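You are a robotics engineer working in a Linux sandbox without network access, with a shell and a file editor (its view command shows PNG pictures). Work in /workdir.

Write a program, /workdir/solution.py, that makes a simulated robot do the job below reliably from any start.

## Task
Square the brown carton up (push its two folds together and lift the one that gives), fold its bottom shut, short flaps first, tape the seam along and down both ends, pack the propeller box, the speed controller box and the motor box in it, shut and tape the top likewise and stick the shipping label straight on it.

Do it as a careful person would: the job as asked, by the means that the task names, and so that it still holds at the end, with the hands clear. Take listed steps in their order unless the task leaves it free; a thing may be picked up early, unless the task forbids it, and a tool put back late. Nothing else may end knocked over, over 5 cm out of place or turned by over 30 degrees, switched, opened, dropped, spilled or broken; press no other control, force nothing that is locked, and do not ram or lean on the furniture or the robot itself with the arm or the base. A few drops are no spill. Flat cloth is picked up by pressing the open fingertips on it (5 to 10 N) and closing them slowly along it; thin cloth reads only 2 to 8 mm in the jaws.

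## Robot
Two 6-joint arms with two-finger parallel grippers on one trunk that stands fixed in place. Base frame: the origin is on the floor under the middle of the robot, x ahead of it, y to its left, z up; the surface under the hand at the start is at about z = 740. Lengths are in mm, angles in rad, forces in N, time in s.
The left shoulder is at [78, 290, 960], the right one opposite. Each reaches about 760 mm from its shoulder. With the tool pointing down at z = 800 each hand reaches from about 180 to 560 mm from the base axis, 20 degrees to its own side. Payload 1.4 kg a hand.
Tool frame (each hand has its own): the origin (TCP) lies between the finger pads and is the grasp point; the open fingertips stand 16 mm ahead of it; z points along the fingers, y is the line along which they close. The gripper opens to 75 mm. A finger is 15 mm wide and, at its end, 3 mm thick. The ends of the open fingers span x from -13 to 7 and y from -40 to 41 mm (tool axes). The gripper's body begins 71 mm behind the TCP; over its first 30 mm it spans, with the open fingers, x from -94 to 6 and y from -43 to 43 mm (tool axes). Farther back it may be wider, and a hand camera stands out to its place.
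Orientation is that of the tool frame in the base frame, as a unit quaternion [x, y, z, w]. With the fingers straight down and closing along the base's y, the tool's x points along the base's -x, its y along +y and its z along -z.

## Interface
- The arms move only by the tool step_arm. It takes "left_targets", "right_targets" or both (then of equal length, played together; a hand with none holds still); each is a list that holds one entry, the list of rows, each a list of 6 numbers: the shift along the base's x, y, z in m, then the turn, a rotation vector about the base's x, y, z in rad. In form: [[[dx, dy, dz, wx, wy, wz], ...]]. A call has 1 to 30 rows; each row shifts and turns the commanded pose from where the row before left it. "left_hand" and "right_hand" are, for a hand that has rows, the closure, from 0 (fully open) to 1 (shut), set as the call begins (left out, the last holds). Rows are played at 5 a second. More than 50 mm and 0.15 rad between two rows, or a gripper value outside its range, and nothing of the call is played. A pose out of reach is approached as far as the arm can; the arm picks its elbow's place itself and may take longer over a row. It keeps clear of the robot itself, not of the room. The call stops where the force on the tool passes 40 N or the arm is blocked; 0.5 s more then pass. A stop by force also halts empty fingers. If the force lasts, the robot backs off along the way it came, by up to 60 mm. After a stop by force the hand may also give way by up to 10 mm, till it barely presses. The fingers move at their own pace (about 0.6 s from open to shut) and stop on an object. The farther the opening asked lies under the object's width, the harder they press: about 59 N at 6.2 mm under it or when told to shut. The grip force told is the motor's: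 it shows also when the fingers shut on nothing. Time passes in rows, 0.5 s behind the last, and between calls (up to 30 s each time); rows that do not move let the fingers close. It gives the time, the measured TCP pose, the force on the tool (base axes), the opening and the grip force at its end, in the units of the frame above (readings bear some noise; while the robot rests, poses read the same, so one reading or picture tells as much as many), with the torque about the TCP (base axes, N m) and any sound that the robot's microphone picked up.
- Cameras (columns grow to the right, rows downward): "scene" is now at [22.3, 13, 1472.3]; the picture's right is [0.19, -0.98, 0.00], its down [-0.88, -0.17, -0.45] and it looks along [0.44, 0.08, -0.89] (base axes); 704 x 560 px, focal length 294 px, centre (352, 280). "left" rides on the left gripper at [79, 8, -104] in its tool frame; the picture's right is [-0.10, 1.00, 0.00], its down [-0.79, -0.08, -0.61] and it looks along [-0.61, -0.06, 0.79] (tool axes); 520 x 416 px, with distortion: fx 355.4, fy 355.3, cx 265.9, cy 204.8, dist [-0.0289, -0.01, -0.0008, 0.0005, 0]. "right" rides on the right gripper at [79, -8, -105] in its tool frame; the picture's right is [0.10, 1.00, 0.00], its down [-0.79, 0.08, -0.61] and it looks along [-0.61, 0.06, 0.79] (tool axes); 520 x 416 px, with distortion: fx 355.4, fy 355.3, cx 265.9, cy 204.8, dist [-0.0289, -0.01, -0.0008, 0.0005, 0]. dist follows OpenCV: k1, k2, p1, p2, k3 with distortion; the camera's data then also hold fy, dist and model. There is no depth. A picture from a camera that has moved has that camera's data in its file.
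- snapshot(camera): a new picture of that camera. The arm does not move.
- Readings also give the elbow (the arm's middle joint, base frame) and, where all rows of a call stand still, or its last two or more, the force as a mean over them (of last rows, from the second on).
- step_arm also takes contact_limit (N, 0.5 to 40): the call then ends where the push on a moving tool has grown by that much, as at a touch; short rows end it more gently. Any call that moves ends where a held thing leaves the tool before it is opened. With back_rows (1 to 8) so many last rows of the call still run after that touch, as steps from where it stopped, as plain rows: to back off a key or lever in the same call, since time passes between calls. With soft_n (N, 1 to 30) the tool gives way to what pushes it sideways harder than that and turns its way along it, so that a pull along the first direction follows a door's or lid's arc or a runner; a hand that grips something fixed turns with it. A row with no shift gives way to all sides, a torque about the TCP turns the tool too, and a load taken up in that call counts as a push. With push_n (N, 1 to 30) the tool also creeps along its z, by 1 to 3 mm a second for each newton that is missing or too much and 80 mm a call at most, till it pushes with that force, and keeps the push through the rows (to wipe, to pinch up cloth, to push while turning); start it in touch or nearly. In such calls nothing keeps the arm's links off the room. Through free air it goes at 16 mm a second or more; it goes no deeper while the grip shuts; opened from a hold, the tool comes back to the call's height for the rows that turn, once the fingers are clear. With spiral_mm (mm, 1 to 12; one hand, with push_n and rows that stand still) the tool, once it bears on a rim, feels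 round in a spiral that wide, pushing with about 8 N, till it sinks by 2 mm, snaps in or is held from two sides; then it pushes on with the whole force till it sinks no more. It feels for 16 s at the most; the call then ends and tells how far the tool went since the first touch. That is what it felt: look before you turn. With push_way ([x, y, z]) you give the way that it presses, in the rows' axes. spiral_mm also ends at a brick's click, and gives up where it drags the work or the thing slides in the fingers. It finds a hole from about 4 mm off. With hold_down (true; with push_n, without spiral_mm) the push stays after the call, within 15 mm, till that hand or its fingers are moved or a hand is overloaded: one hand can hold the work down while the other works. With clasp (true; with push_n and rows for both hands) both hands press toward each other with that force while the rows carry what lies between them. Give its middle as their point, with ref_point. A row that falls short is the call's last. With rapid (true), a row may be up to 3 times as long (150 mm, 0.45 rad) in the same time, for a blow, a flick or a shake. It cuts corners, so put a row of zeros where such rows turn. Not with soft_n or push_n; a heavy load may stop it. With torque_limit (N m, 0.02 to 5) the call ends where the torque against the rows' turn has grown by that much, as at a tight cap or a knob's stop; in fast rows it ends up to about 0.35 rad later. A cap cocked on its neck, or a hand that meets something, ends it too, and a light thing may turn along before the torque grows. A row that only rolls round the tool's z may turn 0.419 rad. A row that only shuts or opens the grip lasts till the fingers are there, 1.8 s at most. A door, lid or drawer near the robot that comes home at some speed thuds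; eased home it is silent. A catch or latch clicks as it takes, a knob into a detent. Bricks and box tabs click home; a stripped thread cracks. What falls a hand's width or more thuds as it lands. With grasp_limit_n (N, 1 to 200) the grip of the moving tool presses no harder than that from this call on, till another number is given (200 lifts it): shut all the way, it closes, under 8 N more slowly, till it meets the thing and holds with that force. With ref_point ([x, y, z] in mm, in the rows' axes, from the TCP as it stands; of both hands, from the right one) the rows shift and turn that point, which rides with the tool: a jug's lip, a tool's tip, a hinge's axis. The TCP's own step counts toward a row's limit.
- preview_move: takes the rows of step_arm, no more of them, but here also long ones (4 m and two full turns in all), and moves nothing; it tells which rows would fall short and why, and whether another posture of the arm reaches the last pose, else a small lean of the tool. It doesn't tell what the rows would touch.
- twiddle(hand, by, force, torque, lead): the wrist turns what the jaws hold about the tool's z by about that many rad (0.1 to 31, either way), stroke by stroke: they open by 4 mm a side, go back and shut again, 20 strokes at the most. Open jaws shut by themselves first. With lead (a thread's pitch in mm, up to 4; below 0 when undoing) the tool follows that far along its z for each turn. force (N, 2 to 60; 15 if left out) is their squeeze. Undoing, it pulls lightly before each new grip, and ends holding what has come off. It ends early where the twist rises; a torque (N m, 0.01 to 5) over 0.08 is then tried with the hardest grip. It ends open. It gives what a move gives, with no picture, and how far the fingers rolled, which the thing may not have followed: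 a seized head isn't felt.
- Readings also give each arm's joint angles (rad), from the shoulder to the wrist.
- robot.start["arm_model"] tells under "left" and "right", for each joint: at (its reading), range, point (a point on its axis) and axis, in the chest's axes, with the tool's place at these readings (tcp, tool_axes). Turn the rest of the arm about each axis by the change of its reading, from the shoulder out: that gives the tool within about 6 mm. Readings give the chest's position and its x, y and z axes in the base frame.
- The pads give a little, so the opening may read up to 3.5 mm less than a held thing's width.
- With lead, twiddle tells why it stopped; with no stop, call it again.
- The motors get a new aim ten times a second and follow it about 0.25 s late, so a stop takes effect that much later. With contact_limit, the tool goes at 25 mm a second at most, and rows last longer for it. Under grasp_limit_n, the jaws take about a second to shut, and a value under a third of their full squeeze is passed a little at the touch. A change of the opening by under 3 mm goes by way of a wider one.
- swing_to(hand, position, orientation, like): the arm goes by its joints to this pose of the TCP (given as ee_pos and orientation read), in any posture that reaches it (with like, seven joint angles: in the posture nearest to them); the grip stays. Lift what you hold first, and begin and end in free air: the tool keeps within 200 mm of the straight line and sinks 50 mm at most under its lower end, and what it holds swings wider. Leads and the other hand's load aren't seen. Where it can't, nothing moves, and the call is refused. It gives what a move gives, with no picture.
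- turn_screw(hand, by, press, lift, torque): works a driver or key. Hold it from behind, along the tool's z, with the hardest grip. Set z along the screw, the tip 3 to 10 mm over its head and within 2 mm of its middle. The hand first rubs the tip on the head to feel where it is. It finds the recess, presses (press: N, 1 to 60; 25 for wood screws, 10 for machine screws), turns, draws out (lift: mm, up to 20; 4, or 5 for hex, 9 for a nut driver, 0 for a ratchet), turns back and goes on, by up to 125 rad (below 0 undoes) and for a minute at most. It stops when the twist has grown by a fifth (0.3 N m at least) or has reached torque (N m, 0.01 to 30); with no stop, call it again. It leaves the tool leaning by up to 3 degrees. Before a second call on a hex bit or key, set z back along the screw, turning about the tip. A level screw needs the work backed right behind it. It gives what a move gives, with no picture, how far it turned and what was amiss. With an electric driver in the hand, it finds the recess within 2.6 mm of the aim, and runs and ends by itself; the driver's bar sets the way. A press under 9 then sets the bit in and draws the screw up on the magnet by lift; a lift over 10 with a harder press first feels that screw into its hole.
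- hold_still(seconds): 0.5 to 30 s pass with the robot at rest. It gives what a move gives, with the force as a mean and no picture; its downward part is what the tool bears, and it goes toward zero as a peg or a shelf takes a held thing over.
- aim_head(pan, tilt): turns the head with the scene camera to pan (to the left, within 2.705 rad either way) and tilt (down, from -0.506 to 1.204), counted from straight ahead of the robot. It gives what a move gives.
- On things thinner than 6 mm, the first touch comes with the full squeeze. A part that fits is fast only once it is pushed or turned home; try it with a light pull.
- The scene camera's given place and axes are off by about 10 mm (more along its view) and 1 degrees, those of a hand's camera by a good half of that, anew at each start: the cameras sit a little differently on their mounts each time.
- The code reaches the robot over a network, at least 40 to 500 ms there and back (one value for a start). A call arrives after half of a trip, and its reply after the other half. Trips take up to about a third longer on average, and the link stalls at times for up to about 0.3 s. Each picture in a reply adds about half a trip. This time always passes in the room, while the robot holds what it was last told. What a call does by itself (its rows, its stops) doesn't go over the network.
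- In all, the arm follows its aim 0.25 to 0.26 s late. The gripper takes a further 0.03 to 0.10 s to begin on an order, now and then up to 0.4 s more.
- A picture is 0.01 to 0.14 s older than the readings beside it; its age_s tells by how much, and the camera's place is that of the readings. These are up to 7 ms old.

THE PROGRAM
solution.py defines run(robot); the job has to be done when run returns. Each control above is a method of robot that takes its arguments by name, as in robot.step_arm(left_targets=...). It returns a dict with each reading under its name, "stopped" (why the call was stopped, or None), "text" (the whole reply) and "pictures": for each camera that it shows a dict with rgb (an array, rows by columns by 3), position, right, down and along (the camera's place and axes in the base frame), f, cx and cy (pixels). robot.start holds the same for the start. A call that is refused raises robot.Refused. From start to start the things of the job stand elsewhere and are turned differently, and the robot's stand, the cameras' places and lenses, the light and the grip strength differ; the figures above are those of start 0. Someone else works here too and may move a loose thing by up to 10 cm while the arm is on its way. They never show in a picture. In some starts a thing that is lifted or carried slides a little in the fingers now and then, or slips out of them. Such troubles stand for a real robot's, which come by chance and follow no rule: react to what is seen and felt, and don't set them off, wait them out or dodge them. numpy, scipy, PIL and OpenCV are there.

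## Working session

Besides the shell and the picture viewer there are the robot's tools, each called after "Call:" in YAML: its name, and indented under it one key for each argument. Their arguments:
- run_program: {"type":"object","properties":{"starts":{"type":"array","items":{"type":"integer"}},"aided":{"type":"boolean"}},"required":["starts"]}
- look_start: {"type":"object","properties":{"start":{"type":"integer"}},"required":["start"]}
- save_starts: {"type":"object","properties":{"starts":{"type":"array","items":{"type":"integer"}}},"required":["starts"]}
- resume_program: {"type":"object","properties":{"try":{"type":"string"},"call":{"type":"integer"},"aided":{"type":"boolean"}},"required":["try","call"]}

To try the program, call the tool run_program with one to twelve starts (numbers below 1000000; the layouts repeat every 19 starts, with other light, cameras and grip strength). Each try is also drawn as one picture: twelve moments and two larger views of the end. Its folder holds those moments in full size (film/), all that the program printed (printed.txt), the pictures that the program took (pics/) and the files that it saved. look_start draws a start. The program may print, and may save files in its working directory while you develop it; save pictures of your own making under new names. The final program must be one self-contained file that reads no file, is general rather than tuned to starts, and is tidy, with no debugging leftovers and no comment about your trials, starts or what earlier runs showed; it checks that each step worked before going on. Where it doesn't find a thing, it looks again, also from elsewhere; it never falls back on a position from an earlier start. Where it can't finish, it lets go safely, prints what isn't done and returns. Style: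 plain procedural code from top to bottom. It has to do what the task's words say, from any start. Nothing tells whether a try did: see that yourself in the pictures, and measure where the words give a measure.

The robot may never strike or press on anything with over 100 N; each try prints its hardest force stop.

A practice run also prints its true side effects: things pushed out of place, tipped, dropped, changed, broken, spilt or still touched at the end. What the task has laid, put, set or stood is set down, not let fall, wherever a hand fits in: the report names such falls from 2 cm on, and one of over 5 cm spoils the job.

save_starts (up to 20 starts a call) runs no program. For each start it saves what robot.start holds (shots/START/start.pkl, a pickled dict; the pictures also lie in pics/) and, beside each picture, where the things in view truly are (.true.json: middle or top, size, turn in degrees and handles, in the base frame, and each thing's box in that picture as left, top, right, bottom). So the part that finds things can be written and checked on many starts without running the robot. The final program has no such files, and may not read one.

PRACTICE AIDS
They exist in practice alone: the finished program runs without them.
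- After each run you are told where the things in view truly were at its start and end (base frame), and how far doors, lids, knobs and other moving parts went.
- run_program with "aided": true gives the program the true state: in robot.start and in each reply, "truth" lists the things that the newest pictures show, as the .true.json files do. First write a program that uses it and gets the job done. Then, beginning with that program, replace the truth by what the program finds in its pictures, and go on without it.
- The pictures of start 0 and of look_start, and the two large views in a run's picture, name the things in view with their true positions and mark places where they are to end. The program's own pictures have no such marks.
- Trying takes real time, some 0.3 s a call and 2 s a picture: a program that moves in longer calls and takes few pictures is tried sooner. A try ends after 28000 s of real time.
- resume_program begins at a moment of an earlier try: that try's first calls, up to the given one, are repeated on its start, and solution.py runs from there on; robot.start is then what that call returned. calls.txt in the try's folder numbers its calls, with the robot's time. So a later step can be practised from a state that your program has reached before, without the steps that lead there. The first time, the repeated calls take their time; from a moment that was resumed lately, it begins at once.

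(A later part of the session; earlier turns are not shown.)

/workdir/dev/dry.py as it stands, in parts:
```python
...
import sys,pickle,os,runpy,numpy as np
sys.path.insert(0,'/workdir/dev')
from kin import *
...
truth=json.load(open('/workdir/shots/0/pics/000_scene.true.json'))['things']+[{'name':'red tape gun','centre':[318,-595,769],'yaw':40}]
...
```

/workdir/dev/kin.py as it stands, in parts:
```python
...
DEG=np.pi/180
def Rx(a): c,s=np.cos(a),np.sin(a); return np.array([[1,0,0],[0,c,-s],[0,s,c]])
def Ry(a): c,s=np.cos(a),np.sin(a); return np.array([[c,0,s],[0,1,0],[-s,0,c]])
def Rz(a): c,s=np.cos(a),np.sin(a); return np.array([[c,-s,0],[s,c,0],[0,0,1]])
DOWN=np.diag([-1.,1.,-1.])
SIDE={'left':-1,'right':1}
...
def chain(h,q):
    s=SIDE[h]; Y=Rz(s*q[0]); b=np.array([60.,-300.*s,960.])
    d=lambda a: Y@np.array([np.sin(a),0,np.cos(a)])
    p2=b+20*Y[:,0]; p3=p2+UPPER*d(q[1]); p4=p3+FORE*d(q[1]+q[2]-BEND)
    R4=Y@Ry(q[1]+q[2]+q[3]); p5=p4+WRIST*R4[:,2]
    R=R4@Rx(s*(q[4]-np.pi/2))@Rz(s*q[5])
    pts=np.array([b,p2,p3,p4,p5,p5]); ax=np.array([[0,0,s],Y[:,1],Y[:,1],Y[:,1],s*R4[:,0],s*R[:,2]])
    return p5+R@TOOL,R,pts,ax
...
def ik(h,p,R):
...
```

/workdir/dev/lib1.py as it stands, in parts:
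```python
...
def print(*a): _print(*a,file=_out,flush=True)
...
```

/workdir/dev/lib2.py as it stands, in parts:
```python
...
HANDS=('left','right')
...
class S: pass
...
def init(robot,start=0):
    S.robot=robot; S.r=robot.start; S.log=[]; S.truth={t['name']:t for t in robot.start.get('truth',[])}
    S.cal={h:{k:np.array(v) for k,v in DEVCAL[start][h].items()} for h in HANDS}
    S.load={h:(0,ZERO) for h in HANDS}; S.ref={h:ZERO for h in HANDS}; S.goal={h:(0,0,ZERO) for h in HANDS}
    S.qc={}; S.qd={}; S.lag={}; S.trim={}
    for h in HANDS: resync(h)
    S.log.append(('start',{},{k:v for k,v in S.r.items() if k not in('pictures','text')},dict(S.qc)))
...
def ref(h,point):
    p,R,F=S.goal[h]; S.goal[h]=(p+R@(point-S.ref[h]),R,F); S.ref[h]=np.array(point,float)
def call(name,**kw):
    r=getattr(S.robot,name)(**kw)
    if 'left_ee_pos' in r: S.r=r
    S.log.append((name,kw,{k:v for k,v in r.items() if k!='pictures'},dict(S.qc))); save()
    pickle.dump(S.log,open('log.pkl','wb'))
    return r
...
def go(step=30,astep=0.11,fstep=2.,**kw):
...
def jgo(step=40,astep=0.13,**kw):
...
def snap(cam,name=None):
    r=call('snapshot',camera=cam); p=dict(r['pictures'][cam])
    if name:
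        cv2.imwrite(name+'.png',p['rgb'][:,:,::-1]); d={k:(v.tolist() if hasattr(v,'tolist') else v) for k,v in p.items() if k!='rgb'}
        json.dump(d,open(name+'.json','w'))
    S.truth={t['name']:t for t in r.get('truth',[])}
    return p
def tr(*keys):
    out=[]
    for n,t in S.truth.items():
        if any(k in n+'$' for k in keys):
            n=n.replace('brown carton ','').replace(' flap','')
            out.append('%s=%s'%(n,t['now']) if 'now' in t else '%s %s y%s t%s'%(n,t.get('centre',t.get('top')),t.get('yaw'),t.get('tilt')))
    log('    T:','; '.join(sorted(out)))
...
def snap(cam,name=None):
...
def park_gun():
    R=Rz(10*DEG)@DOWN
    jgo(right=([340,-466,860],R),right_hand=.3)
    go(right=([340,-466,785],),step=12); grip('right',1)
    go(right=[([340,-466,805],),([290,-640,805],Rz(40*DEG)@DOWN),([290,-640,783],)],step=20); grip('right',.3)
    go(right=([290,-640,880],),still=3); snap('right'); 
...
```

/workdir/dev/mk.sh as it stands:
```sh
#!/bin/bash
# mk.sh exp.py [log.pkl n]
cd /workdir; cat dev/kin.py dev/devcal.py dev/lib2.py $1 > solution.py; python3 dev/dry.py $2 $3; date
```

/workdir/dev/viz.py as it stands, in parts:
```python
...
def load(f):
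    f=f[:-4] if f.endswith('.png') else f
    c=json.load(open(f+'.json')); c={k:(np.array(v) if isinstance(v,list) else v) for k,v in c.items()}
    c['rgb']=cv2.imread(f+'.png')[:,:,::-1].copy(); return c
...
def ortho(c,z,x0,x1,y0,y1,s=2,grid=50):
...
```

View /tmp/m.png

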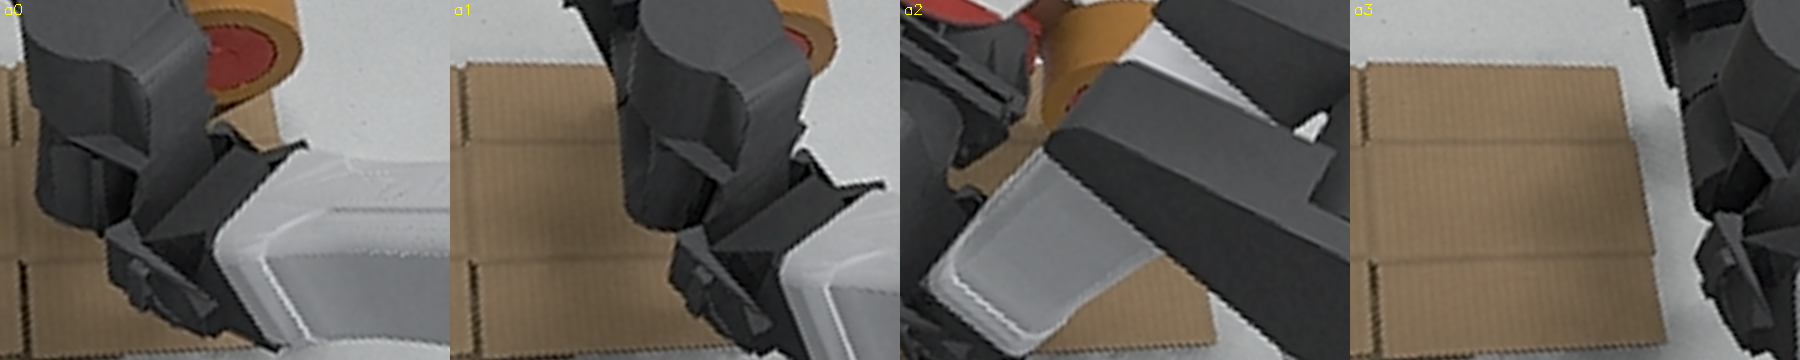

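```bash
cd /workdir; cat dev/viz.py; python3 - <<'E'
import json
for s in (0,3):
  T=json.load(open(f'shots/{s}/pics/000_scene.true.json'))['things']
  for t in T: print({k:v for k,v in t.items() if k!='box'})
E
```

```text
import numpy as np, cv2, json, sys
def load(f):
    f=f[:-4] if f.endswith('.png') else f
    c=json.load(open(f+'.json')); c={k:(np.array(v) if isinstance(v,list) else v) for k,v in c.items()}
    c['rgb']=cv2.imread(f+'.png')[:,:,::-1].copy(); return c
def project(c,P):
    P=np.asarray(P,float)-c['position']
    z=P@c['along']; x=P@c['right']/z; y=P@c['down']/z
    if 'dist' in c:
        k1,k2,p1,p2,k3=c['dist']; r2=np.minimum(x*x+y*y,2); g=1+k1*r2+k2*r2*r2
        x,y=x*g+2*p1*x*y+p2*(r2+2*x*x),y*g+p1*(r2+2*y*y)+2*p2*x*y
    return np.stack([c['f']*x+c['cx'],c.get('fy',c['f'])*y+c['cy']],-1)
def ray(c,uv):
    uv=np.asarray(uv,float); x0=(uv[...,0]-c['cx'])/c['f']; y0=(uv[...,1]-c['cy'])/c.get('fy',c['f']); x,y=x0,y0
    if 'dist' in c:
        k1,k2,p1,p2,k3=c['dist']
        for _ in range(5):
            r2=x*x+y*y; g=1+k1*r2+k2*r2*r2
            x,y=(x0-2*p1*x*y-p2*(r2+2*x*x))/g,(y0-p1*(r2+2*y*y)-2*p2*x*y)/g
    return x[...,None]*c['right']+y[...,None]*c['down']+c['along']
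def onplane(c,uv,z):
    d=ray(c,uv); return c['position']+d*((z-c['position'][2])/d[...,2])[...,None]
def ortho(c,z,x0,x1,y0,y1,s=2,grid=50):
    xs=np.arange(x1,x0,-1/s); ys=np.arange(y1,y0,-1/s)
    X,Y=np.meshgrid(xs,ys,indexing='ij'); uv=project(c,np.stack([X,Y,X*0+z],-1)).astype(np.float32)
    im=cv2.remap(c['rgb'][:,:,::-1].copy(),uv[...,0],uv[...,1],cv2.INTER_CUBIC)
    if grid:
        for x in range(int(np.ceil(x0/grid))*grid,int(x1),grid):
            r=int((x1-x)*s); im[min(r,len(im)-1),::4]=(255,255,0); cv2.putText(im,str(x),(0,r-2),0,0.4,(255,0,0),1)
        for y in range(int(np.ceil(y0/grid))*grid,int(y1),grid):
            r=int((y1-y)*s); im[::4,min(r,im.shape[1]-1)]=(255,255,0); cv2.putText(im,str(y),(r+2,12),0,0.4,(255,0,0),1)
    return im
{'name': 'brown carton', 'centre': [365.0, -80.0, 742.0], 'size': [210.0, 96.0, 4.0], 'yaw': -90.0, 'tilt': 0, 'foot_top_z': [740.0, 743.0]}
{'name': 'propeller box', 'centre': [365.0, 155.0, 754.0], 'size': [140.0, 44.0, 28.0], 'yaw': -93.0, 'tilt': 0, 'foot_top_z': [740.0, 768.0]}
{'name': 'brown carton inside', 'top': [323.0, -80.0, 813.0], 'size': [198.0, 128.0], 'yaw': -90.0}
{'name': 'speed controller box', 'centre': [222.0, 278.0, 753.0], 'size': [78.0, 50.0, 26.0], 'yaw': 2.0, 'tilt': 0, 'foot_top_z': [740.0, 766.0]}
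{'name': 'motor box', 'centre': [237.0, 108.0, 761.0], 'size': [56.0, 56.0, 42.0], 'yaw': -65.0, 'tilt': 0, 'foot_top_z': [740.0, 782.0]}
{'name': 'shipping label', 'centre': [468.0, 150.0, 815.0], 'size': [60.0, 100.0, 0.0], 'yaw': -90.0, 'tilt': 0, 'foot_top_z': [814.0, 816.0]}
{'name': 'brown carton left bottom flap', 'centre': [285.0, -45.0, 748.0], 'handles': [[258.0, -67.0, 749.0]], 'moves': 'turns', 'axis': [0.0, -1.0, 0.03], 'pivot': [321.0, -45.0, 748.0], 'now': 0.0, 'shut_open': [90.0, 0.0]}
{'name': 'brown carton left wall', 'centre': [365.0, -45.0, 748.0], 'moves': 'turns', 'axis': [-1.0, 0.0, 0.0], 'pivot': [365.0, -115.0, 749.0], 'now': 2.0, 'shut_open': [90.0, 0.0]}
{'name': 'brown carton front bottom flap', 'centre': [281.0, -80.0, 742.0], 'handles': [[254.0, -46.0, 742.0]], 'moves': 'turns', 'axis': [0.0, 1.0, 0.0], 'pivot': [317.0, -80.0, 742.0], 'now': 0.0, 'shut_open': [90.0, 0.0]}
{'name': 'brown carton left top flap', 'centre': [445.0, -45.0, 748.0], 'handles': [[472.0, -45.0, 748.0]], 'moves': 'turns', 'axis': [0.0, 1.0, -0.03], 'pivot': [409.0, -45.0, 748.0], 'now': 0.0, 'shut_open': [90.0, 0.0]}
{'name': 'brown carton front top flap', 'centre': [449.0, -80.0, 742.0], 'handles': [[476.0, -80.0, 742.0]], 'moves': 'turns', 'axis': [0.0, -1.0, 0.0], 'pivot': [413.0, -80.0, 742.0], 'now': 0.0, 'shut_open': [90.0, 0.0]}
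{'name': 'brown carton back bottom flap', 'centre': [281.0, -220.0, 751.0], 'handles': [[254.0, -254.0, 751.0]], 'moves': 'turns', 'axis': [0.0, -1.0, 0.0], 'pivot': [317.0, -220.0, 751.0], 'now': 0.0, 'shut_open': [90.0, 0.0]}
{'name': 'brown carton back wall', 'centre': [365.0, -220.0, 751.0], 'moves': 'turns', 'axis': [-1.0, 0.0, 0.0], 'pivot': [365.0, -325.0, 749.0], 'now': 178.0, 'shut_open': [90.0, 0.0]}
{'name': 'brown carton back top flap', 'centre': [449.0, -220.0, 751.0], 'handles': [[476.0, -220.0, 751.0]], 'moves': 'turns', 'axis': [0.0, 1.0, 0.0], 'pivot': [413.0, -220.0, 751.0], 'now': 0.0, 'shut_open': [90.0, 0.0]}
{'name': 'label feeder', 'centre': [501.0, 150.0, 777.0], 'size': [120.0, 118.0, 75.0], 'yaw': -90.0, 'tilt': 0, 'foot_top_z': [740.0, 815.0]}
{'name': 'carton leaflet', 'centre': [699.0, -150.0, 873.0], 'size': [420.0, 193.0, 265.0], 'yaw': -90.0, 'tilt': 0, 'foot_top_z': [740.0, 1005.0]}
{'name': 'brown carton', 'centre': [389.0, -181.0, 742.0], 'size': [210.0, 96.0, 4.0], 'yaw': -90.0, 'tilt': 0, 'foot_top_z': [740.0, 743.0]}
{'name': 'propeller box', 'centre': [486.0, 44.0, 754.0], 'size': [140.0, 44.0, 28.0], 'yaw': 111.0, 'tilt': 0, 'foot_top_z': [740.0, 768.0]}
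{'name': 'brown carton inside', 'top': [347.0, -181.0, 813.0], 'size': [198.0, 128.0], 'yaw': -90.0}
{'name': 'speed controller box', 'centre': [393.0, 200.0, 753.0], 'size': [78.0, 50.0, 26.0], 'yaw': -30.0, 'tilt': 0, 'foot_top_z': [740.0, 766.0]}
{'name': 'motor box', 'centre': [359.0, 25.0, 761.0], 'size': [56.0, 56.0, 42.0], 'yaw': -96.0, 'tilt': 0, 'foot_top_z': [740.0, 782.0]}
{'name': 'shipping label', 'centre': [587.0, 73.0, 815.0], 'size': [60.0, 100.0, 0.0], 'yaw': -83.0, 'tilt': 0, 'foot_top_z': [814.0, 816.0]}
{'name': 'brown carton left bottom flap', 'centre': [309.0, -147.0, 748.0], 'handles': [[282.0, -169.0, 749.0]], 'moves': 'turns', 'axis': [0.01, -1.0, 0.03], 'pivot': [345.0, -146.0, 748.0], 'now': 0.0, 'shut_open': [90.0, 0.0]}
{'name': 'brown carton front bottom flap', 'centre': [306.0, -182.0, 742.0], 'handles': [[278.0, -148.0, 742.0]], 'moves': 'turns', 'axis': [-0.01, 1.0, 0.0], 'pivot': [341.0, -181.0, 742.0], 'now': 0.0, 'shut_open': [90.0, 0.0]}
{'name': 'brown carton left wall', 'centre': [389.0, -146.0, 748.0], 'moves': 'turns', 'axis': [-1.0, -0.01, 0.0], 'pivot': [390.0, -216.0, 749.0], 'now': 2.0, 'shut_open': [90.0, 0.0]}
{'name': 'brown carton back bottom flap', 'centre': [307.0, -322.0, 751.0], 'handles': [[280.0, -356.0, 751.0]], 'moves': 'turns', 'axis': [0.01, -1.0, 0.0], 'pivot': [342.0, -321.0, 751.0], 'now': 0.0, 'shut_open': [90.0, 0.0]}
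{'name': 'brown carton left top flap', 'centre': [469.0, -145.0, 748.0], 'handles': [[496.0, -145.0, 748.0]], 'moves': 'turns', 'axis': [-0.01, 1.0, -0.03], 'pivot': [433.0, -146.0, 748.0], 'now': 0.0, 'shut_open': [90.0, 0.0]}
{'name': 'brown carton front top flap', 'centre': [473.0, -181.0, 742.0], 'handles': [[500.0, -180.0, 742.0]], 'moves': 'turns', 'axis': [0.01, -1.0, 0.0], 'pivot': [438.0, -181.0, 742.0], 'now': 0.0, 'shut_open': [90.0, 0.0]}
{'name': 'brown carton back wall', 'centre': [390.0, -321.0, 751.0], 'moves': 'turns', 'axis': [-1.0, -0.01, 0.0], 'pivot': [391.0, -426.0, 749.0], 'now': 178.0, 'shut_open': [90.0, 0.0]}
{'name': 'brown carton back top flap', 'centre': [474.0, -320.0, 751.0], 'handles': [[501.0, -320.0, 751.0]], 'moves': 'turns', 'axis': [-0.01, 1.0, 0.0], 'pivot': [439.0, -321.0, 751.0], 'now': 0.0, 'shut_open': [90.0, 0.0]}
{'name': 'label feeder', 'centre': [620.0, 76.0, 777.0], 'size': [120.0, 118.0, 75.0], 'yaw': -83.0, 'tilt': 0, 'foot_top_z': [740.0, 815.0]}
{'name': 'carton leaflet', 'centre': [712.0, -230.0, 873.0], 'size': [420.0, 193.0, 265.0], 'yaw': -84.0, 'tilt': 0, 'foot_top_z': [740.0, 1005.0]}
```

```bash
cd /workdir; cat > dev/maps.py <<'E'
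import sys; sys.path.insert(0,'/workdir/dev')
from viz import *
ims=[]
s=0.33
for st in range(19):
    c=load(f'shots/{st}/pics/000_scene.png')
    im=ortho(c,740,50,900,-850,550,s,0)
    T={}
    for cam in ('scene','left','right'):
        for t in json.load(open(f'shots/{st}/pics/000_{cam}.true.json'))['things']: T[t['name']]=t
    px=lambda p:(int((550-p[1])*s),int((900-p[0])*s))
    row=[]
    for n,t in T.items():
        if 'size' not in t or 'inside' in n: continue
        a=np.radians(t['yaw']); u=np.array([np.cos(a),np.sin(a)]); v=np.array([-u[1],u[0]]); c0=np.array(t['centre'][:2]); L,W=t['size'][:2]
        if n=='brown carton': c0=c0+70*u; L,W=350,238
        cv2.polylines(im,[np.array([px(c0+i*L/2*u+j*W/2*v) for i,j in((1,1),(1,-1),(-1,-1),(-1,1))])],True,(0,255,0),1)
        if any(k in n for k in('carton','feeder','gun')): row.append('%s(%d,%d,%d)'%(n.split()[-1][:4],*c0,t['yaw']))
    for h in(300,-300): cv2.circle(im,px((60,h)),int(525*s),(255,0,0),1)
    for x in(200,400,600): im[px((x,0))[1],::5]=(0,255,255)
    for y in(-400,-200,0,200): im[::5,px((0,y))[0]]=(0,255,255)
    cv2.putText(im,str(st),(3,14),0,0.5,(0,0,255),2); ims.append(im); print(st,*sorted(row))
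ims.append(ims[0]*0)
cv2.imwrite('/tmp/maps.png',np.vstack([np.hstack(ims[i:i+4]) for i in range(0,20,4)]))
E
python3 dev/maps.py
```

```text
0 cart(365,-150,-90) feed(501,150,-90) leaf(699,-150,-90)
1 cart(492,-209,-93) feed(583,205,-93) gun(538,-473,-13)
2 feed(551,100,-90) gun(439,-491,10) leaf(749,-200,-90)
3 cart(389,-251,-90) feed(620,76,-83) leaf(712,-230,-84)
4 feed(509,48,-74) gun(401,-543,11) leaf(719,-277,-87)
5 cart(444,-201,-120) feed(586,96,-84) gun(413,-485,13)
6 cart(366,-179,-50) feed(413,86,-68) leaf(673,-95,-94)
7 cart(365,-300,-90) feed(501,0,-90) gun(389,-591,10)
8 cart(388,-131,-62) feed(572,156,-112)
9 cart(331,-268,-115) feed(528,56,-65)
10 cart(338,-285,-97) feed(498,16,-77) gun(450,-567,3)
11 cart(486,-193,-86) feed(530,139,-81)
12 cart(397,-257,-72) feed(467,165,-107) gun(445,-522,10)
13 cart(365,-250,-90) feed(501,50,-90) leaf(699,-250,-90)
14 cart(452,-342,-74) gun(484,-592,23)
15 cart(465,-250,-90) feed(601,50,-90) gun(489,-541,10)
16 feed(504,32,-92) leaf(742,-222,-99)
17 cart(433,-106,-93) feed(601,150,-90) gun(489,-441,10)
18 cart(450,-270,-99) feed(511,68,-74)
```

View /tmp/maps.png

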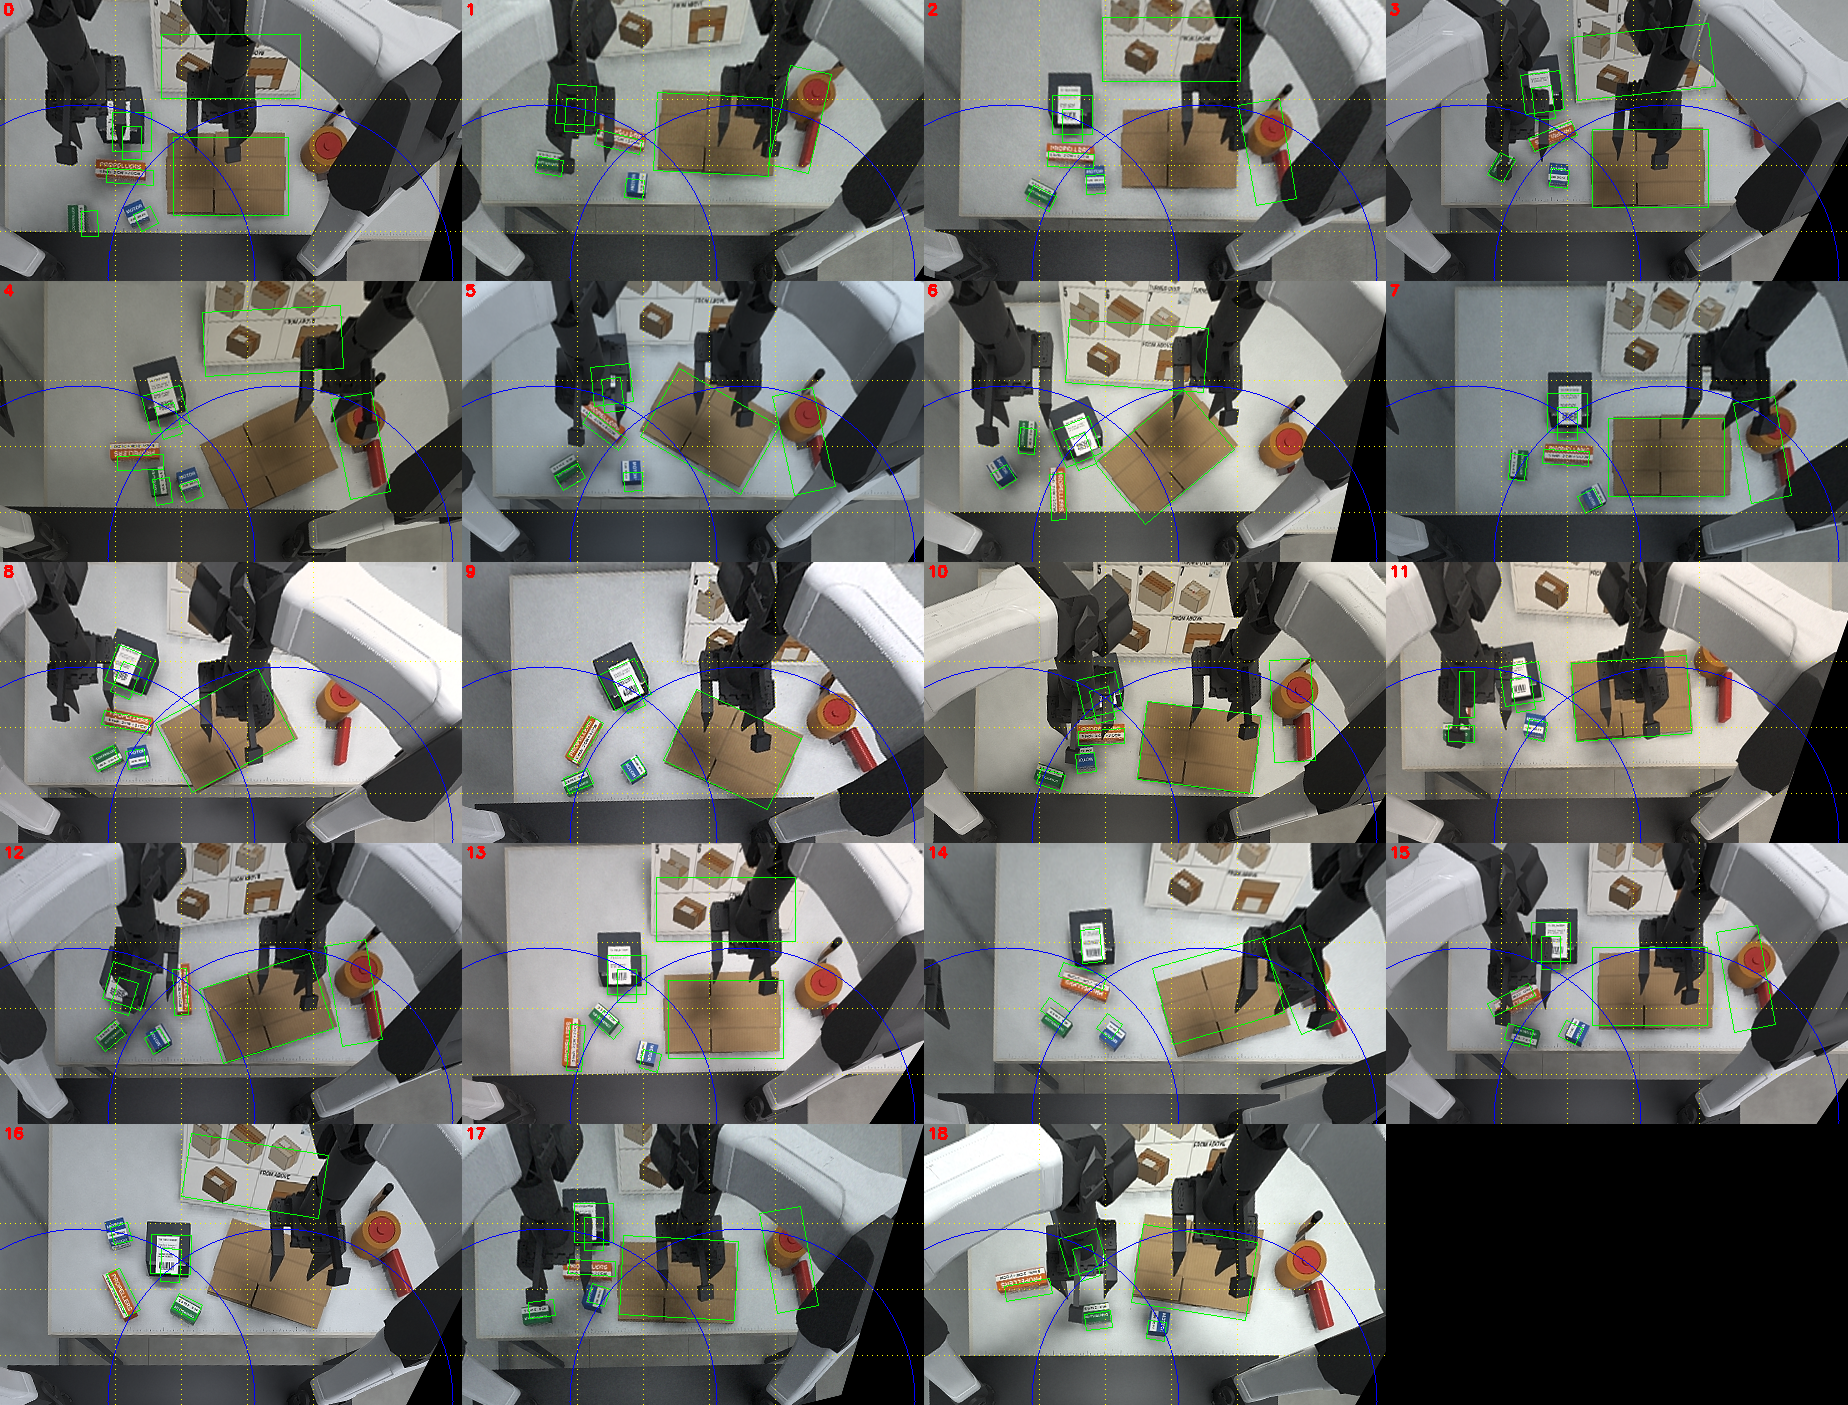

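```bash
cd /workdir
cat > /tmp/r1.py <<'E'
import sys; sys.path.insert(0,'/workdir/dev')
from kin import *
np.set_printoptions(precision=0,suppress=True,linewidth=200)
TIP=np.array([7,0,16.])
def ok(h,c,yaw,al,th,flip,z):
    s=SIDE[h]
    R=Rz(yaw*DEG)@Ry(-th*DEG)@Rx(s*al*DEG)@Rz(s*flip*np.pi/2)@DOWN
    p=np.array([*c,z])+Rz(yaw*DEG)@[0,-s*105,0]-R@TIP
    q,m=ik(h,p,R); pts=chain(h,q)[2]
    return m
for c in ((400,-200),(450,-200),(430,-150),(480,-180)):
  for yaw in (-20,0):
    for al in (45,55,65):
        out=[]
        for h in SIDE:
          for flip in (1,-1):
            g=[t for t in range(-90,130,5) if ok(h,c,yaw,al,t,flip,840)>.08]
            out.append('%s%+d %s'%(h[0],flip,(g[0],g[-1],len(g)*5-5==g[-1]-g[0]) if g else None))
        print(c,yaw,al,*out)
E
python3 /tmp/r1.py
```

```text
(400, -200) -20 45 l+1 (-5, 80, True) l-1 (-10, 85, True) r+1 (-35, 45, True) r-1 (-40, 65, True)
(400, -200) -20 55 l+1 (-10, 80, True) l-1 (-15, 90, True) r+1 (-35, 45, True) r-1 (-45, 70, True)
(400, -200) -20 65 l+1 (-15, 80, True) l-1 (-25, 100, True) r+1 (-30, 65, False) r-1 (-45, 80, True)
(400, -200) 0 45 l+1 (-35, 75, True) l-1 (55, 70, True) r+1 (-15, 75, False) r-1 (-15, 80, True)
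(400, -200) 0 55 l+1 (-50, 70, True) l-1 (55, 70, True) r+1 None r-1 (-10, 75, True)
(400, -200) 0 65 l+1 (-75, 70, True) l-1 (55, 75, True) r+1 None r-1 (0, 75, True)
(450, -200) -20 45 l+1 (10, 85, True) l-1 (5, 95, True) r+1 (-30, 60, True) r-1 (-35, 65, True)
(450, -200) -20 55 l+1 (5, 85, True) l-1 (5, 100, True) r+1 (-30, 60, True) r-1 (-40, 70, True)
(450, -200) -20 65 l+1 (0, 90, True) l-1 (0, 110, True) r+1 (-30, 65, True) r-1 (-40, 80, True)
(450, -200) 0 45 l+1 (-15, 80, True) l-1 (50, 80, True) r+1 (-10, 75, False) r-1 (-10, 85, True)
(450, -200) 0 55 l+1 (-30, 75, True) l-1 (50, 80, True) r+1 None r-1 (-5, 80, True)
(450, -200) 0 65 l+1 (-55, 75, True) l-1 (55, 85, True) r+1 None r-1 (10, 75, True)
(430, -150) -20 45 l+1 (0, 80, True) l-1 (-5, 85, True) r+1 (-40, 45, True) r-1 (-45, 60, True)
(430, -150) -20 55 l+1 (-5, 80, True) l-1 (-10, 90, True) r+1 (-40, 50, True) r-1 (-50, 65, True)
(430, -150) -20 65 l+1 (-5, 80, True) l-1 (-15, 100, True) r+1 (-45, 55, True) r-1 (-55, 70, True)
(430, -150) 0 45 l+1 (-30, 75, True) l-1 (45, 70, True) r+1 (-15, 70, True) r-1 (-20, 80, True)
(430, -150) 0 55 l+1 (-40, 70, True) l-1 (45, 70, True) r+1 (-15, 75, False) r-1 (-15, 85, True)
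(430, -150) 0 65 l+1 (-65, 65, True) l-1 (50, 75, True) r+1 None r-1 (-10, 70, True)
(480, -180) -20 45 l+1 (10, 85, True) l-1 (10, 95, True) r+1 (-30, 60, True) r-1 (-35, 65, True)
(480, -180) -20 55 l+1 (10, 90, True) l-1 (15, 105, True) r+1 (-30, 60, True) r-1 (-40, 70, True)
(480, -180) -20 65 l+1 (10, 90, True) l-1 (20, 115, True) r+1 (-30, 65, True) r-1 (-40, 75, True)
(480, -180) 0 45 l+1 (-10, 80, True) l-1 (45, 80, True) r+1 (-5, 75, True) r-1 (-5, 85, True)
(480, -180) 0 55 l+1 (-20, 80, True) l-1 (45, 85, True) r+1 (75, 80, True) r-1 (0, 85, True)
(480, -180) 0 65 l+1 (-40, 75, True) l-1 (50, 90, True) r+1 None r-1 (10, 70, True)
```

```bash
cd /workdir; cat dev/e5.py; cat runs/009_start0/out.txt | cut -c1-170; cat dev/edge.py | head -60
```

```text
def RL(a): return Rx(-a*DEG)@DOWN   # pointing to -y
def RR(a): return Rx(a*DEG)@DOWN    # pointing to +y
def look(n=None):
    snap('scene',n); tr('wall','carton$'); 
def run(robot):
    init(robot)
    call('aim_head',pan=-0.4,tilt=1.1)
    R=Rz(10*DEG)@DOWN
    jgo(right=([340,-466,860],R),left=([350,45,830],Ry(-25*DEG)@DOWN),right_hand=.3,left_hand=1)
    go(right=([340,-466,785],),step=12); grip('right',1)
    go(right=[([340,-466,805],),([290,-640,805],),([290,-640,783],)],step=20); grip('right',.3)
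    go(right=([290,-640,900],))
    ref('left',TIP)
    go(left=([365,45,744],),step=8); go(left=([365,-45,744],),step=12); go(left=([365,-30,800],))
    look('a0')
    c=S.truth['brown carton']['centre']; ya=c[1]+105; yc=ya-350
    ref('right',TIP); k=0
    for g,wl,wr,F in ((45,0,6,20),(45,0,6,28),(55,0,4.5,30),(45,0,9,26),(45,0,3,26),(45,2.5,6,26),(30,0,10,22)):
        ref('left',TIP+[0,wl/2+3,0]); ref('right',TIP-[0,wr/2+3,0])
        jgo(left=([365,ya+18,770],RL(g)),right=([365,yc-18,770],RR(g)),left_hand=1-wl/75,right_hand=1-wr/75)
        go(left=([365,ya+18,740],None,[0,0,-1]),right=([365,yc-18,740],None,[0,0,-1]),step=4)
        dl=(wl+6)*np.cos(g*DEG); dr=(wr+6)*np.cos(g*DEG)
        go(left=([365,ya+dl,740],None,[0,-4,-1]),right=([365,yc-dr,740],None,[0,4,-1]),step=3)
        snap('left','l%d'%k); snap('right','r%d'%k)
        go(left=([365,ya+dl,741],None,[0,-12,0]),right=([365,yc-dr,741],None,[0,12,0]))
        go(left=([365,ya+dl,755],None,[0,-12,0]),right=([365,yc-dr,760],None,[0,12,0]),step=3)
        go(left=(None,None,[0,-F,0]),right=(None,None,[0,F,0]),still=3); look('b%d'%k)
        snap('left','ll%d'%k); snap('right','rr%d'%k)
        if S.truth.get('brown carton back wall',{'now':178})['now']<170: return
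        go(left=(None,None,[0,-10,0]),right=(None,None,[0,10,0]))
        go(left=([365,ya+dl,742],None,[0,-8,0]),right=([365,yc-dr,742],None,[0,8,0]),step=4)
        go(left=(None,None),right=(None,None))
        go(left=([365,ya+25,760],),right=([365,yc-25,760],),step=8)
        for h in HANDS:
            p,R=fk(h,S.qc[h]); t=call('swing_to',hand=h,position=p.tolist(),orientation=Rot.from_matrix(R).as_quat().tolist())
            show(h,'swing')
        look(); c=S.truth['brown carton']['centre']; ya=c[1]+105; yc=ya-350; k+=1
  2     5  l [350.  45. 830.] e [-1.7  0.6 -3.5] [0.2 0.3 0.3] push [-0.1  0.4  1.5] w0 
  2     5  r [ 340. -466.  860.] e [-1.3 -1.8 -1.2] [-0.8 -0.1 -0.4] push [-0.1  0.6  0.7] w53 
  3     8  r [ 340. -466.  785.] e [-1.9 -2.5 -0.8] [-0.6  0.4  0. ] push [0.3 0.7 0.7] w53 
  4    10 grip r [ 340. -466.  785.] e [-2.6 -2.7 -1.7] [-0.4  0.4  0.5] push [0.5 1.  1.6] w22 
  5    14  r [ 290. -640.  783.] e [-4.7 -0.7  1.3] [-0.1  1.1  0.7] push [ 0.7  0.1 -0.7] w22 
  6    17 grip r [ 290. -640.  783.] e [-5.5 -1.   2.1] [-0.1  1.1  0.6] push [ 0.9  0.2 -0.7] w53 
  7    19  r [ 290. -640.  900.] e [-3.2 -2.   0.9] [-0.5  0.8  0.7] push [ 0.4  0.4 -0.6] w53 
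  8    22  l [365.  45. 744.] e [-1.6  0.9  1.2] [ 0.4 -0.  -0.2] push [ 0.8 -0.1 -1.8] w0 
  9    25  l [365. -45. 744.] e [-3.  35.5  2.1] [7.7 0.5 1. ] push [ 1.1 -4.8 -5.3] w0 
 10    27  l [365. -30. 800.] e [-1.8  1.4  0.3] [ 0.4 -0.  -0.5] push [ 0.4  0.  -0.7] w0 
    T: back wall=178.0; brown carton [365.0, -124.0, 742.0] y-88.0 t0; left wall=2.0
 12    31  l [365.  -1. 770.] e [-0.9  0.5 -0. ] [ 0.2 -0.3 -0.3] push [0.1 0.2 0.4] w0 
 12    31  r [ 365. -387.  770.] e [-0.1  0.6 -1.8] [-0.2  0.3  0. ] push [ 0.1 -0.7  1. ] w7 
 13    33  l [365.  -1. 740.] e [-5.3  1.8  0.7] [ 0.2  0.5 -0.5] push [ 0.7 -0.4 -1.2] w0 
 13    33  r [ 365. -387.  740.] e [-0.2  1.6  0.1] [ 0.1  0.4 -0.2] push [-0.  -0.7 -0.5] w7 
 14    36  l [365. -15. 740.] e [ 3.3 -1.9  4. ] [-1.1 -0.6 -0.1] push [-0.4 -4.4 -2.2] w0 
 14    36  r [ 365. -377.  740.] e [-1.5  0.8  0.5] [ 0.6  0.3 -0.7] push [-0.1  5.2 -2.4] w7 
 17    39  l [365. -15. 741.] e [ 4.8 -2.5  3.1] [-0.8 -0.9  0.3] push [ -0.7 -11.5  -0.2] w0 
 17    39  r [ 365. -377.  741.] e [-2.7  0.4 -2.1] [-0.   0.7 -0.3] push [ 0.2 12.3  0.3] w6 
 18    42  l [365. -15. 755.] e [-0.8  0.3 -6.4] [0.1 0.8 0.2] push [ -0.3 -11.8   0.4] w0 
 18    42  r [ 365. -377.  760.] e [-9.2  4.3  0.1] [ 1.1  2.5 -0.3] push [ 1.1 12.2 -0.3] w6 
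 19    44  l [365. -15. 755.] e [-1.1  1.1 -7.8] [0.7 0.8 0.6] push [ -0.3 -19.4   1. ] w0 
 19    44  r [ 365. -377.  760.] e [-14.    9.3   9.7] [ 2.3  4.2 -0.4] push [ 1.8 20.1 -2. ] w6 
    T: back wall=162.6; brown carton [358.0, -121.0, 744.0] y-89.0 t1; left wall=17.4; right wall=17.4
import numpy as np, cv2
from scipy.optimize import least_squares
from kin import *
from viz import load, project, ray, onplane
def rv(R): return Rot.from_matrix(R).as_rotvec()
def rm(w): return Rot.from_rotvec(w).as_matrix()
CUBE=np.array([[x,y,z] for x in (0,1) for y in (0,1) for z in (0,1)],float)
EDGES=np.array([(a,b) for a in range(8) for b in range(a) if np.abs(CUBE[a]-CUBE[b]).sum()==1])
def slab(o,a,b,c): return np.array(o,float)+CUBE@np.array([a,b,c],float)
def carton_slabs(open_=2*DEG,flaps=np.zeros(8),T=3.6,FL=71.6,FS=71.6,IN=3.0):
    """frame: origin in the middle of the front wall's inner face, X left->right, Y bottom->top, Z inward."""
    e=np.array([140*np.cos(open_),0,140*np.sin(open_)]); A=np.array([-105.,0,0]); B=-A; Y=np.array([0,1.,0])
    out=[]; fl=[]
    for k,(p,q) in enumerate(((A,B),(B,B+e),(B+e,A+e),(A+e,A))):
        d=(q-p)/np.linalg.norm(q-p); n=np.cross(Y,d); H=44 if k%2 else 48
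        out.append(slab(p-H*Y,q-p,2*H*Y,T*n))
        for j,s in enumerate((-1,1)):
            a=flaps[4*j+k]; u=s*Y*np.cos(a)-n*np.sin(a); w=n*np.cos(a)+s*Y*np.sin(a)
            fl.append(slab(p+IN*d+s*H*Y+T/2*n-T/2*w,q-p-2*IN*d,u*(FS if k%2 else FL),T*w))
    return np.array(out+fl[0::2]+fl[1::2])
def outline(c,slabs,gap=7):
    """silhouette samples: slab index, weights of its corners, outward image normal"""
    uv=project(c,slabs); h,w=c['rgb'].shape[:2]; mask=np.zeros((2*h,2*w),np.uint8)
    for s in uv: cv2.fillConvexPoly(mask,np.round(cv2.convexHull(((s+.25)*2).astype(np.float32))*16).astype(np.int32),1,shift=4)
    mask=cv2.morphologyEx(mask,cv2.MORPH_CLOSE,np.ones((3,3)))
    I,Wt,N=[],[],[]
    for i,s in enumerate(uv):
        hull=cv2.convexHull(s.astype(np.float32),returnPoints=False)[:,0]; mid=s.mean(0)
        for a,b in zip(hull,np.roll(hull,1)):
            d=s[b]-s[a]; l=np.linalg.norm(d); m=int(l/gap)
            if m<1: continue
            n=np.array([d[1],-d[0]])/l; n*=np.sign(n@(s[a]-mid)); t=(np.arange(m)+.5)/m
            wt=np.zeros((m,8)); wt[:,a]=1-t; wt[:,b]=t
            I+=[i]*m; Wt.append(wt); N+=[n]*m
    I,Wt,N=np.array(I),np.vstack(Wt),np.array(N)
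    p=project(c,np.einsum('nk,nkj->nj',Wt,slabs[I])); ok=(p>3).all(1)&(p<[w-4,h-4]).all(1)
    for d in (1.0,2.5,5):
        x=np.clip(np.round((p+d*N+.25)*2).astype(int),0,[2*w-1,2*h-1]); ok&=mask[x[:,1],x[:,0]]==0
    return I[ok],Wt[ok],N[ok],p[ok]
def prep(c):
    im=c['rgb'].astype(np.float32); s=im[::4,::4].reshape(-1,3); l=s.sum(1)
    ch=np.log((s[:,[0,2]]+4)/(s[:,1:2]+4)); ok=(l>np.percentile(l,60))&(np.abs(ch[:,0]-ch[:,1])<0.3)
    white=np.median(s[ok],0); c['im']=im/white
def find_edges(c,p,N,reach):
    t=np.arange(-reach-4,reach+4.1,.5); q=(p[:,None]+t[None,:,None]*N[:,None]).astype(np.float32)
    v=cv2.remap(c['im'],q[...,0],q[...,1],cv2.INTER_LINEAR,borderValue=0)
    v=cv2.GaussianBlur(v,(5,1),1.0,sigmaY=0.01)
    br=(v[...,0]-v[...,2])/(v[...,0]+v[...,2]+.1); lum=v[...,2]
    g=lum[:,9:-7]-lum[:,7:-9]
    inside=np.maximum(br[:,2:-14],br[:,:-16]); ok=(inside>.13)&(inside<.42)&(np.abs(br[:,14:-2])<.09)&(lum[:,14:-2]>.45)
    sc=np.where(ok,g,0)*(1-.5*np.abs(t[8:-8])/reach); k=np.clip(sc.argmax(1),1,sc.shape[1]-2); r=np.arange(len(p))
    a,b,d=g[r,k-1],g[r,k],g[r,k+1]; off=np.clip(.5*(a-d)/np.minimum(a-2*b+d,-1e-6),-1,1)
    return p+(t[8:-8][k]+.5*off)[:,None]*N,sc[r,k]>.05
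def moved(c,x):
    R=rm(x[3:]); d=dict(c); d['position']=c['position']+x[:3]
    for k in ('right','down','along'): d[k]=R@c[k]
    return d
```

```bash
cd /workdir; cat >> dev/lib2.py <<'E'
def RL(a): return Rx(-a*DEG)@DOWN
def RR(a): return Rx(a*DEG)@DOWN
def lean(yaw,pitch,roll=0): return Rz(yaw*DEG)@Ry(-pitch*DEG)@Rz(roll*DEG)@DOWN
def T(n): return S.truth.get('brown carton '+n if n else 'brown carton')
def look(n=None,*keys):
    snap('scene',n); tr(*(keys or ('wall','carton$')))
def down(z=-1): return np.array([0,0,z*1.])
E
cat > dev/e11.py <<'E'
def run(robot):
    init(robot); call('aim_head',pan=-0.35,tilt=1.1)
    park_gun()
    for h in HANDS: ref(h,TIP)
    jgo(left=([365,-40,790],lean(-45,25)),right=([365,-260,790],lean(0,0)),left_hand=1,right_hand=1)
    go(left=([365,-40,748],),right=([365,-260,750],),step=8)
    go(left=(None,None,down(-5)),right=(None,None,down(-5)))
    go(left=([430,-80,748],None,down(-5)),right=([430,-300,750],None,down(-5)),step=10,still=3)
    go(left=(None,),right=(None,)); go(left=([430,-60,800],),right=([430,-320,800],))
    look('a0'); x,ya=T('')['centre'][:2]; ya+=105; yc=ya-350
    ref('left',TIP+[0,3,0]); ref('right',TIP-[0,6,0])
    jgo(left=([x,ya+18,770],RL(45)),right=([x,yc-22,770],RR(45)),left_hand=1,right_hand=1-6/75)
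    go(left=([x,ya+18,740],),right=([x,yc-22,740],),step=5)
    go(left=(None,None,down(-3)),right=(None,None,down(-2)))
    L=np.array([x,ya+4,740]); 
    go(left=(L,None,[0,-2,-3]),right=([x,yc-8,740],None,[0,2,-2]),step=3,still=3); snap('left','l0'); snap('right','r0')
    go(left=(L,None,[0,-7,-4]),right=(None,None,[0,7,-2]),still=2); look(); snap('left','l1'); snap('right','r1')
    ref('right',TIP+[0,6,0]); A=np.array([x,ya,743.7])
    def C(t): return A+[0,-210-140*np.cos(t*DEG),140*np.sin(t*DEG)]
    def to(t,F,**kw):
        d=A-C(t); d/=np.linalg.norm(d)
        go(left=(L,None,[0,-F*d[1],-4]),right=(C(t),None,F*d),step=6,**kw)
    to(2,8); to(9,8)
    for F in (8,10,12,14,16,18):
        to(9,F,still=3); look()
        if T('left wall')['now']>5: break
    for t,F in ((14,12),(20,9),(30,7),(60,6),(90,5),(110,5)):
        to(t,F,still=2); look('a%d'%t)
    go(right=(C(110),)); go(right=(C(110)+[0,-70,50],),step=8); go(left=(L+[0,30,30],),step=8,still=3); look('b0')
    go(left=(L+[0,60,120],),right=(C(110)+[0,-120,80],),still=3); look('b1','carton')
E
dev/mk.sh dev/e11.py
```

```text
time 85.4
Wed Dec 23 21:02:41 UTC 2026
```

Call:
run_program:
  starts: [0]
  aided: true

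```text
start 0: the program ran to its end; ended at 102 s after 57 calls; force stops 0; side effects: none; picture: runs/019_start0/film.png
truly, at the start (base frame, mm): brown carton middle [365.0, -80.0, 742.0], turned -90.0 degrees; propeller box middle [365.0, 155.0, 754.0], turned -93.0 degrees; brown carton inside top [323.0, -80.0, 813.0], turned -90.0 degrees; speed controller box middle [222.0, 278.0, 753.0], turned 2.0 degrees; motor box middle [237.0, 108.0, 761.0], turned -65.0 degrees; shipping label middle [468.0, 150.0, 815.0], turned -90.0 degrees; brown carton left bottom flap middle [285.0, -45.0, 748.0], turned to 0.0 degrees (shut 90.0, open 0.0); brown carton left wall middle [365.0, -45.0, 748.0], turned to 2.0 degrees (shut 90.0, open 0.0); brown carton front bottom flap middle [281.0, -80.0, 742.0], turned to 0.0 degrees (shut 90.0, open 0.0); brown carton left top flap middle [445.0, -45.0, 748.0], turned to 0.0 degrees (shut 90.0, open 0.0); brown carton front top flap middle [449.0, -80.0, 742.0], turned to 0.0 degrees (shut 90.0, open 0.0); brown carton back bottom flap middle [281.0, -220.0, 751.0], turned to 0.0 degrees (shut 90.0, open 0.0); brown carton back wall middle [365.0, -220.0, 751.0], turned to 178.0 degrees (shut 90.0, open 0.0); brown carton back top flap middle [449.0, -220.0, 751.0], turned to 0.0 degrees (shut 90.0, open 0.0); label feeder middle [501.0, 150.0, 777.0], turned -90.0 degrees; carton leaflet middle [699.0, -150.0, 873.0], turned -90.0 degrees
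truly, at the end (base frame, mm): brown carton middle [383.0, -75.0, 742.0], turned -92.0 degrees; propeller box middle [365.0, 155.0, 754.0], turned -93.0 degrees; brown carton inside top [341.0, -73.0, 813.0], turned -92.0 degrees; speed controller box middle [222.0, 278.0, 753.0], turned 2.0 degrees; motor box middle [237.0, 108.0, 761.0], turned -65.0 degrees; shipping label middle [453.0, 186.0, 815.0], turned -110.0 degrees; label feeder middle [484.0, 174.0, 777.0], turned -110.0 degrees; brown carton left wall middle [384.0, -40.0, 748.0], turned to 2.0 degrees (shut 90.0, open 0.0); brown carton left bottom flap middle [304.0, -37.0, 748.0], turned to 0.0 degrees (shut 90.0, open 0.0); brown carton left top flap middle [464.0, -44.0, 748.0], turned to 0.0 degrees (shut 90.0, open 0.0); brown carton front bottom flap middle [299.0, -72.0, 742.0], turned to 0.1 degrees (shut 90.0, open 0.0); brown carton right wall middle [375.0, -250.0, 744.0], turned to 2.0 degrees (shut 90.0, open 0.0); brown carton back wall middle [377.0, -215.0, 751.0], turned to 178.0 degrees (shut 90.0, open 0.0); brown carton front top flap middle [467.0, -79.0, 742.0], turned to 0.1 degrees (shut 90.0, open 0.0); brown carton right top flap middle [455.0, -254.0, 744.0], turned to 0.0 degrees (shut 90.0, open 0.0); brown carton back top flap middle [461.0, -219.0, 751.0], turned to 0.0 degrees (shut 90.0, open 0.0)
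truly, parts that move: brown carton left bottom flap turns from 90 (shut) to 0 (open) degrees: 0 at the start, 0 to 0 on the way, 0 at the end; brown carton left wall turns from 90 (shut) to 0 (open) degrees: 2 at the start, 2 to 2 on the way, 2 at the end; brown carton front bottom flap turns from 90 (shut) to 0 (open) degrees: 0 at the start, 0 to 0.1 on the way, 0.1 at the end; brown carton left top flap turns from 90 (shut) to 0 (open) degrees: 0 at the start, 0 to 0 on the way, 0 at the end; brown carton front top flap turns from 90 (shut) to 0 (open) degrees: 0 at the start, 0 to 0.1 on the way, 0.1 at the end; brown carton back bottom flap turns from 90 (shut) to 0 (open) degrees: 0 at the start, 0 to 0 on the way, 0 at the end; brown carton back wall turns from 90 (shut) to 0 (open) degrees: 178 at the start, 178 to 178 on the way, 178 at the end; brown carton back top flap turns from 90 (shut) to 0 (open) degrees: 0 at the start, 0 to 0 on the way, 0 at the end
```

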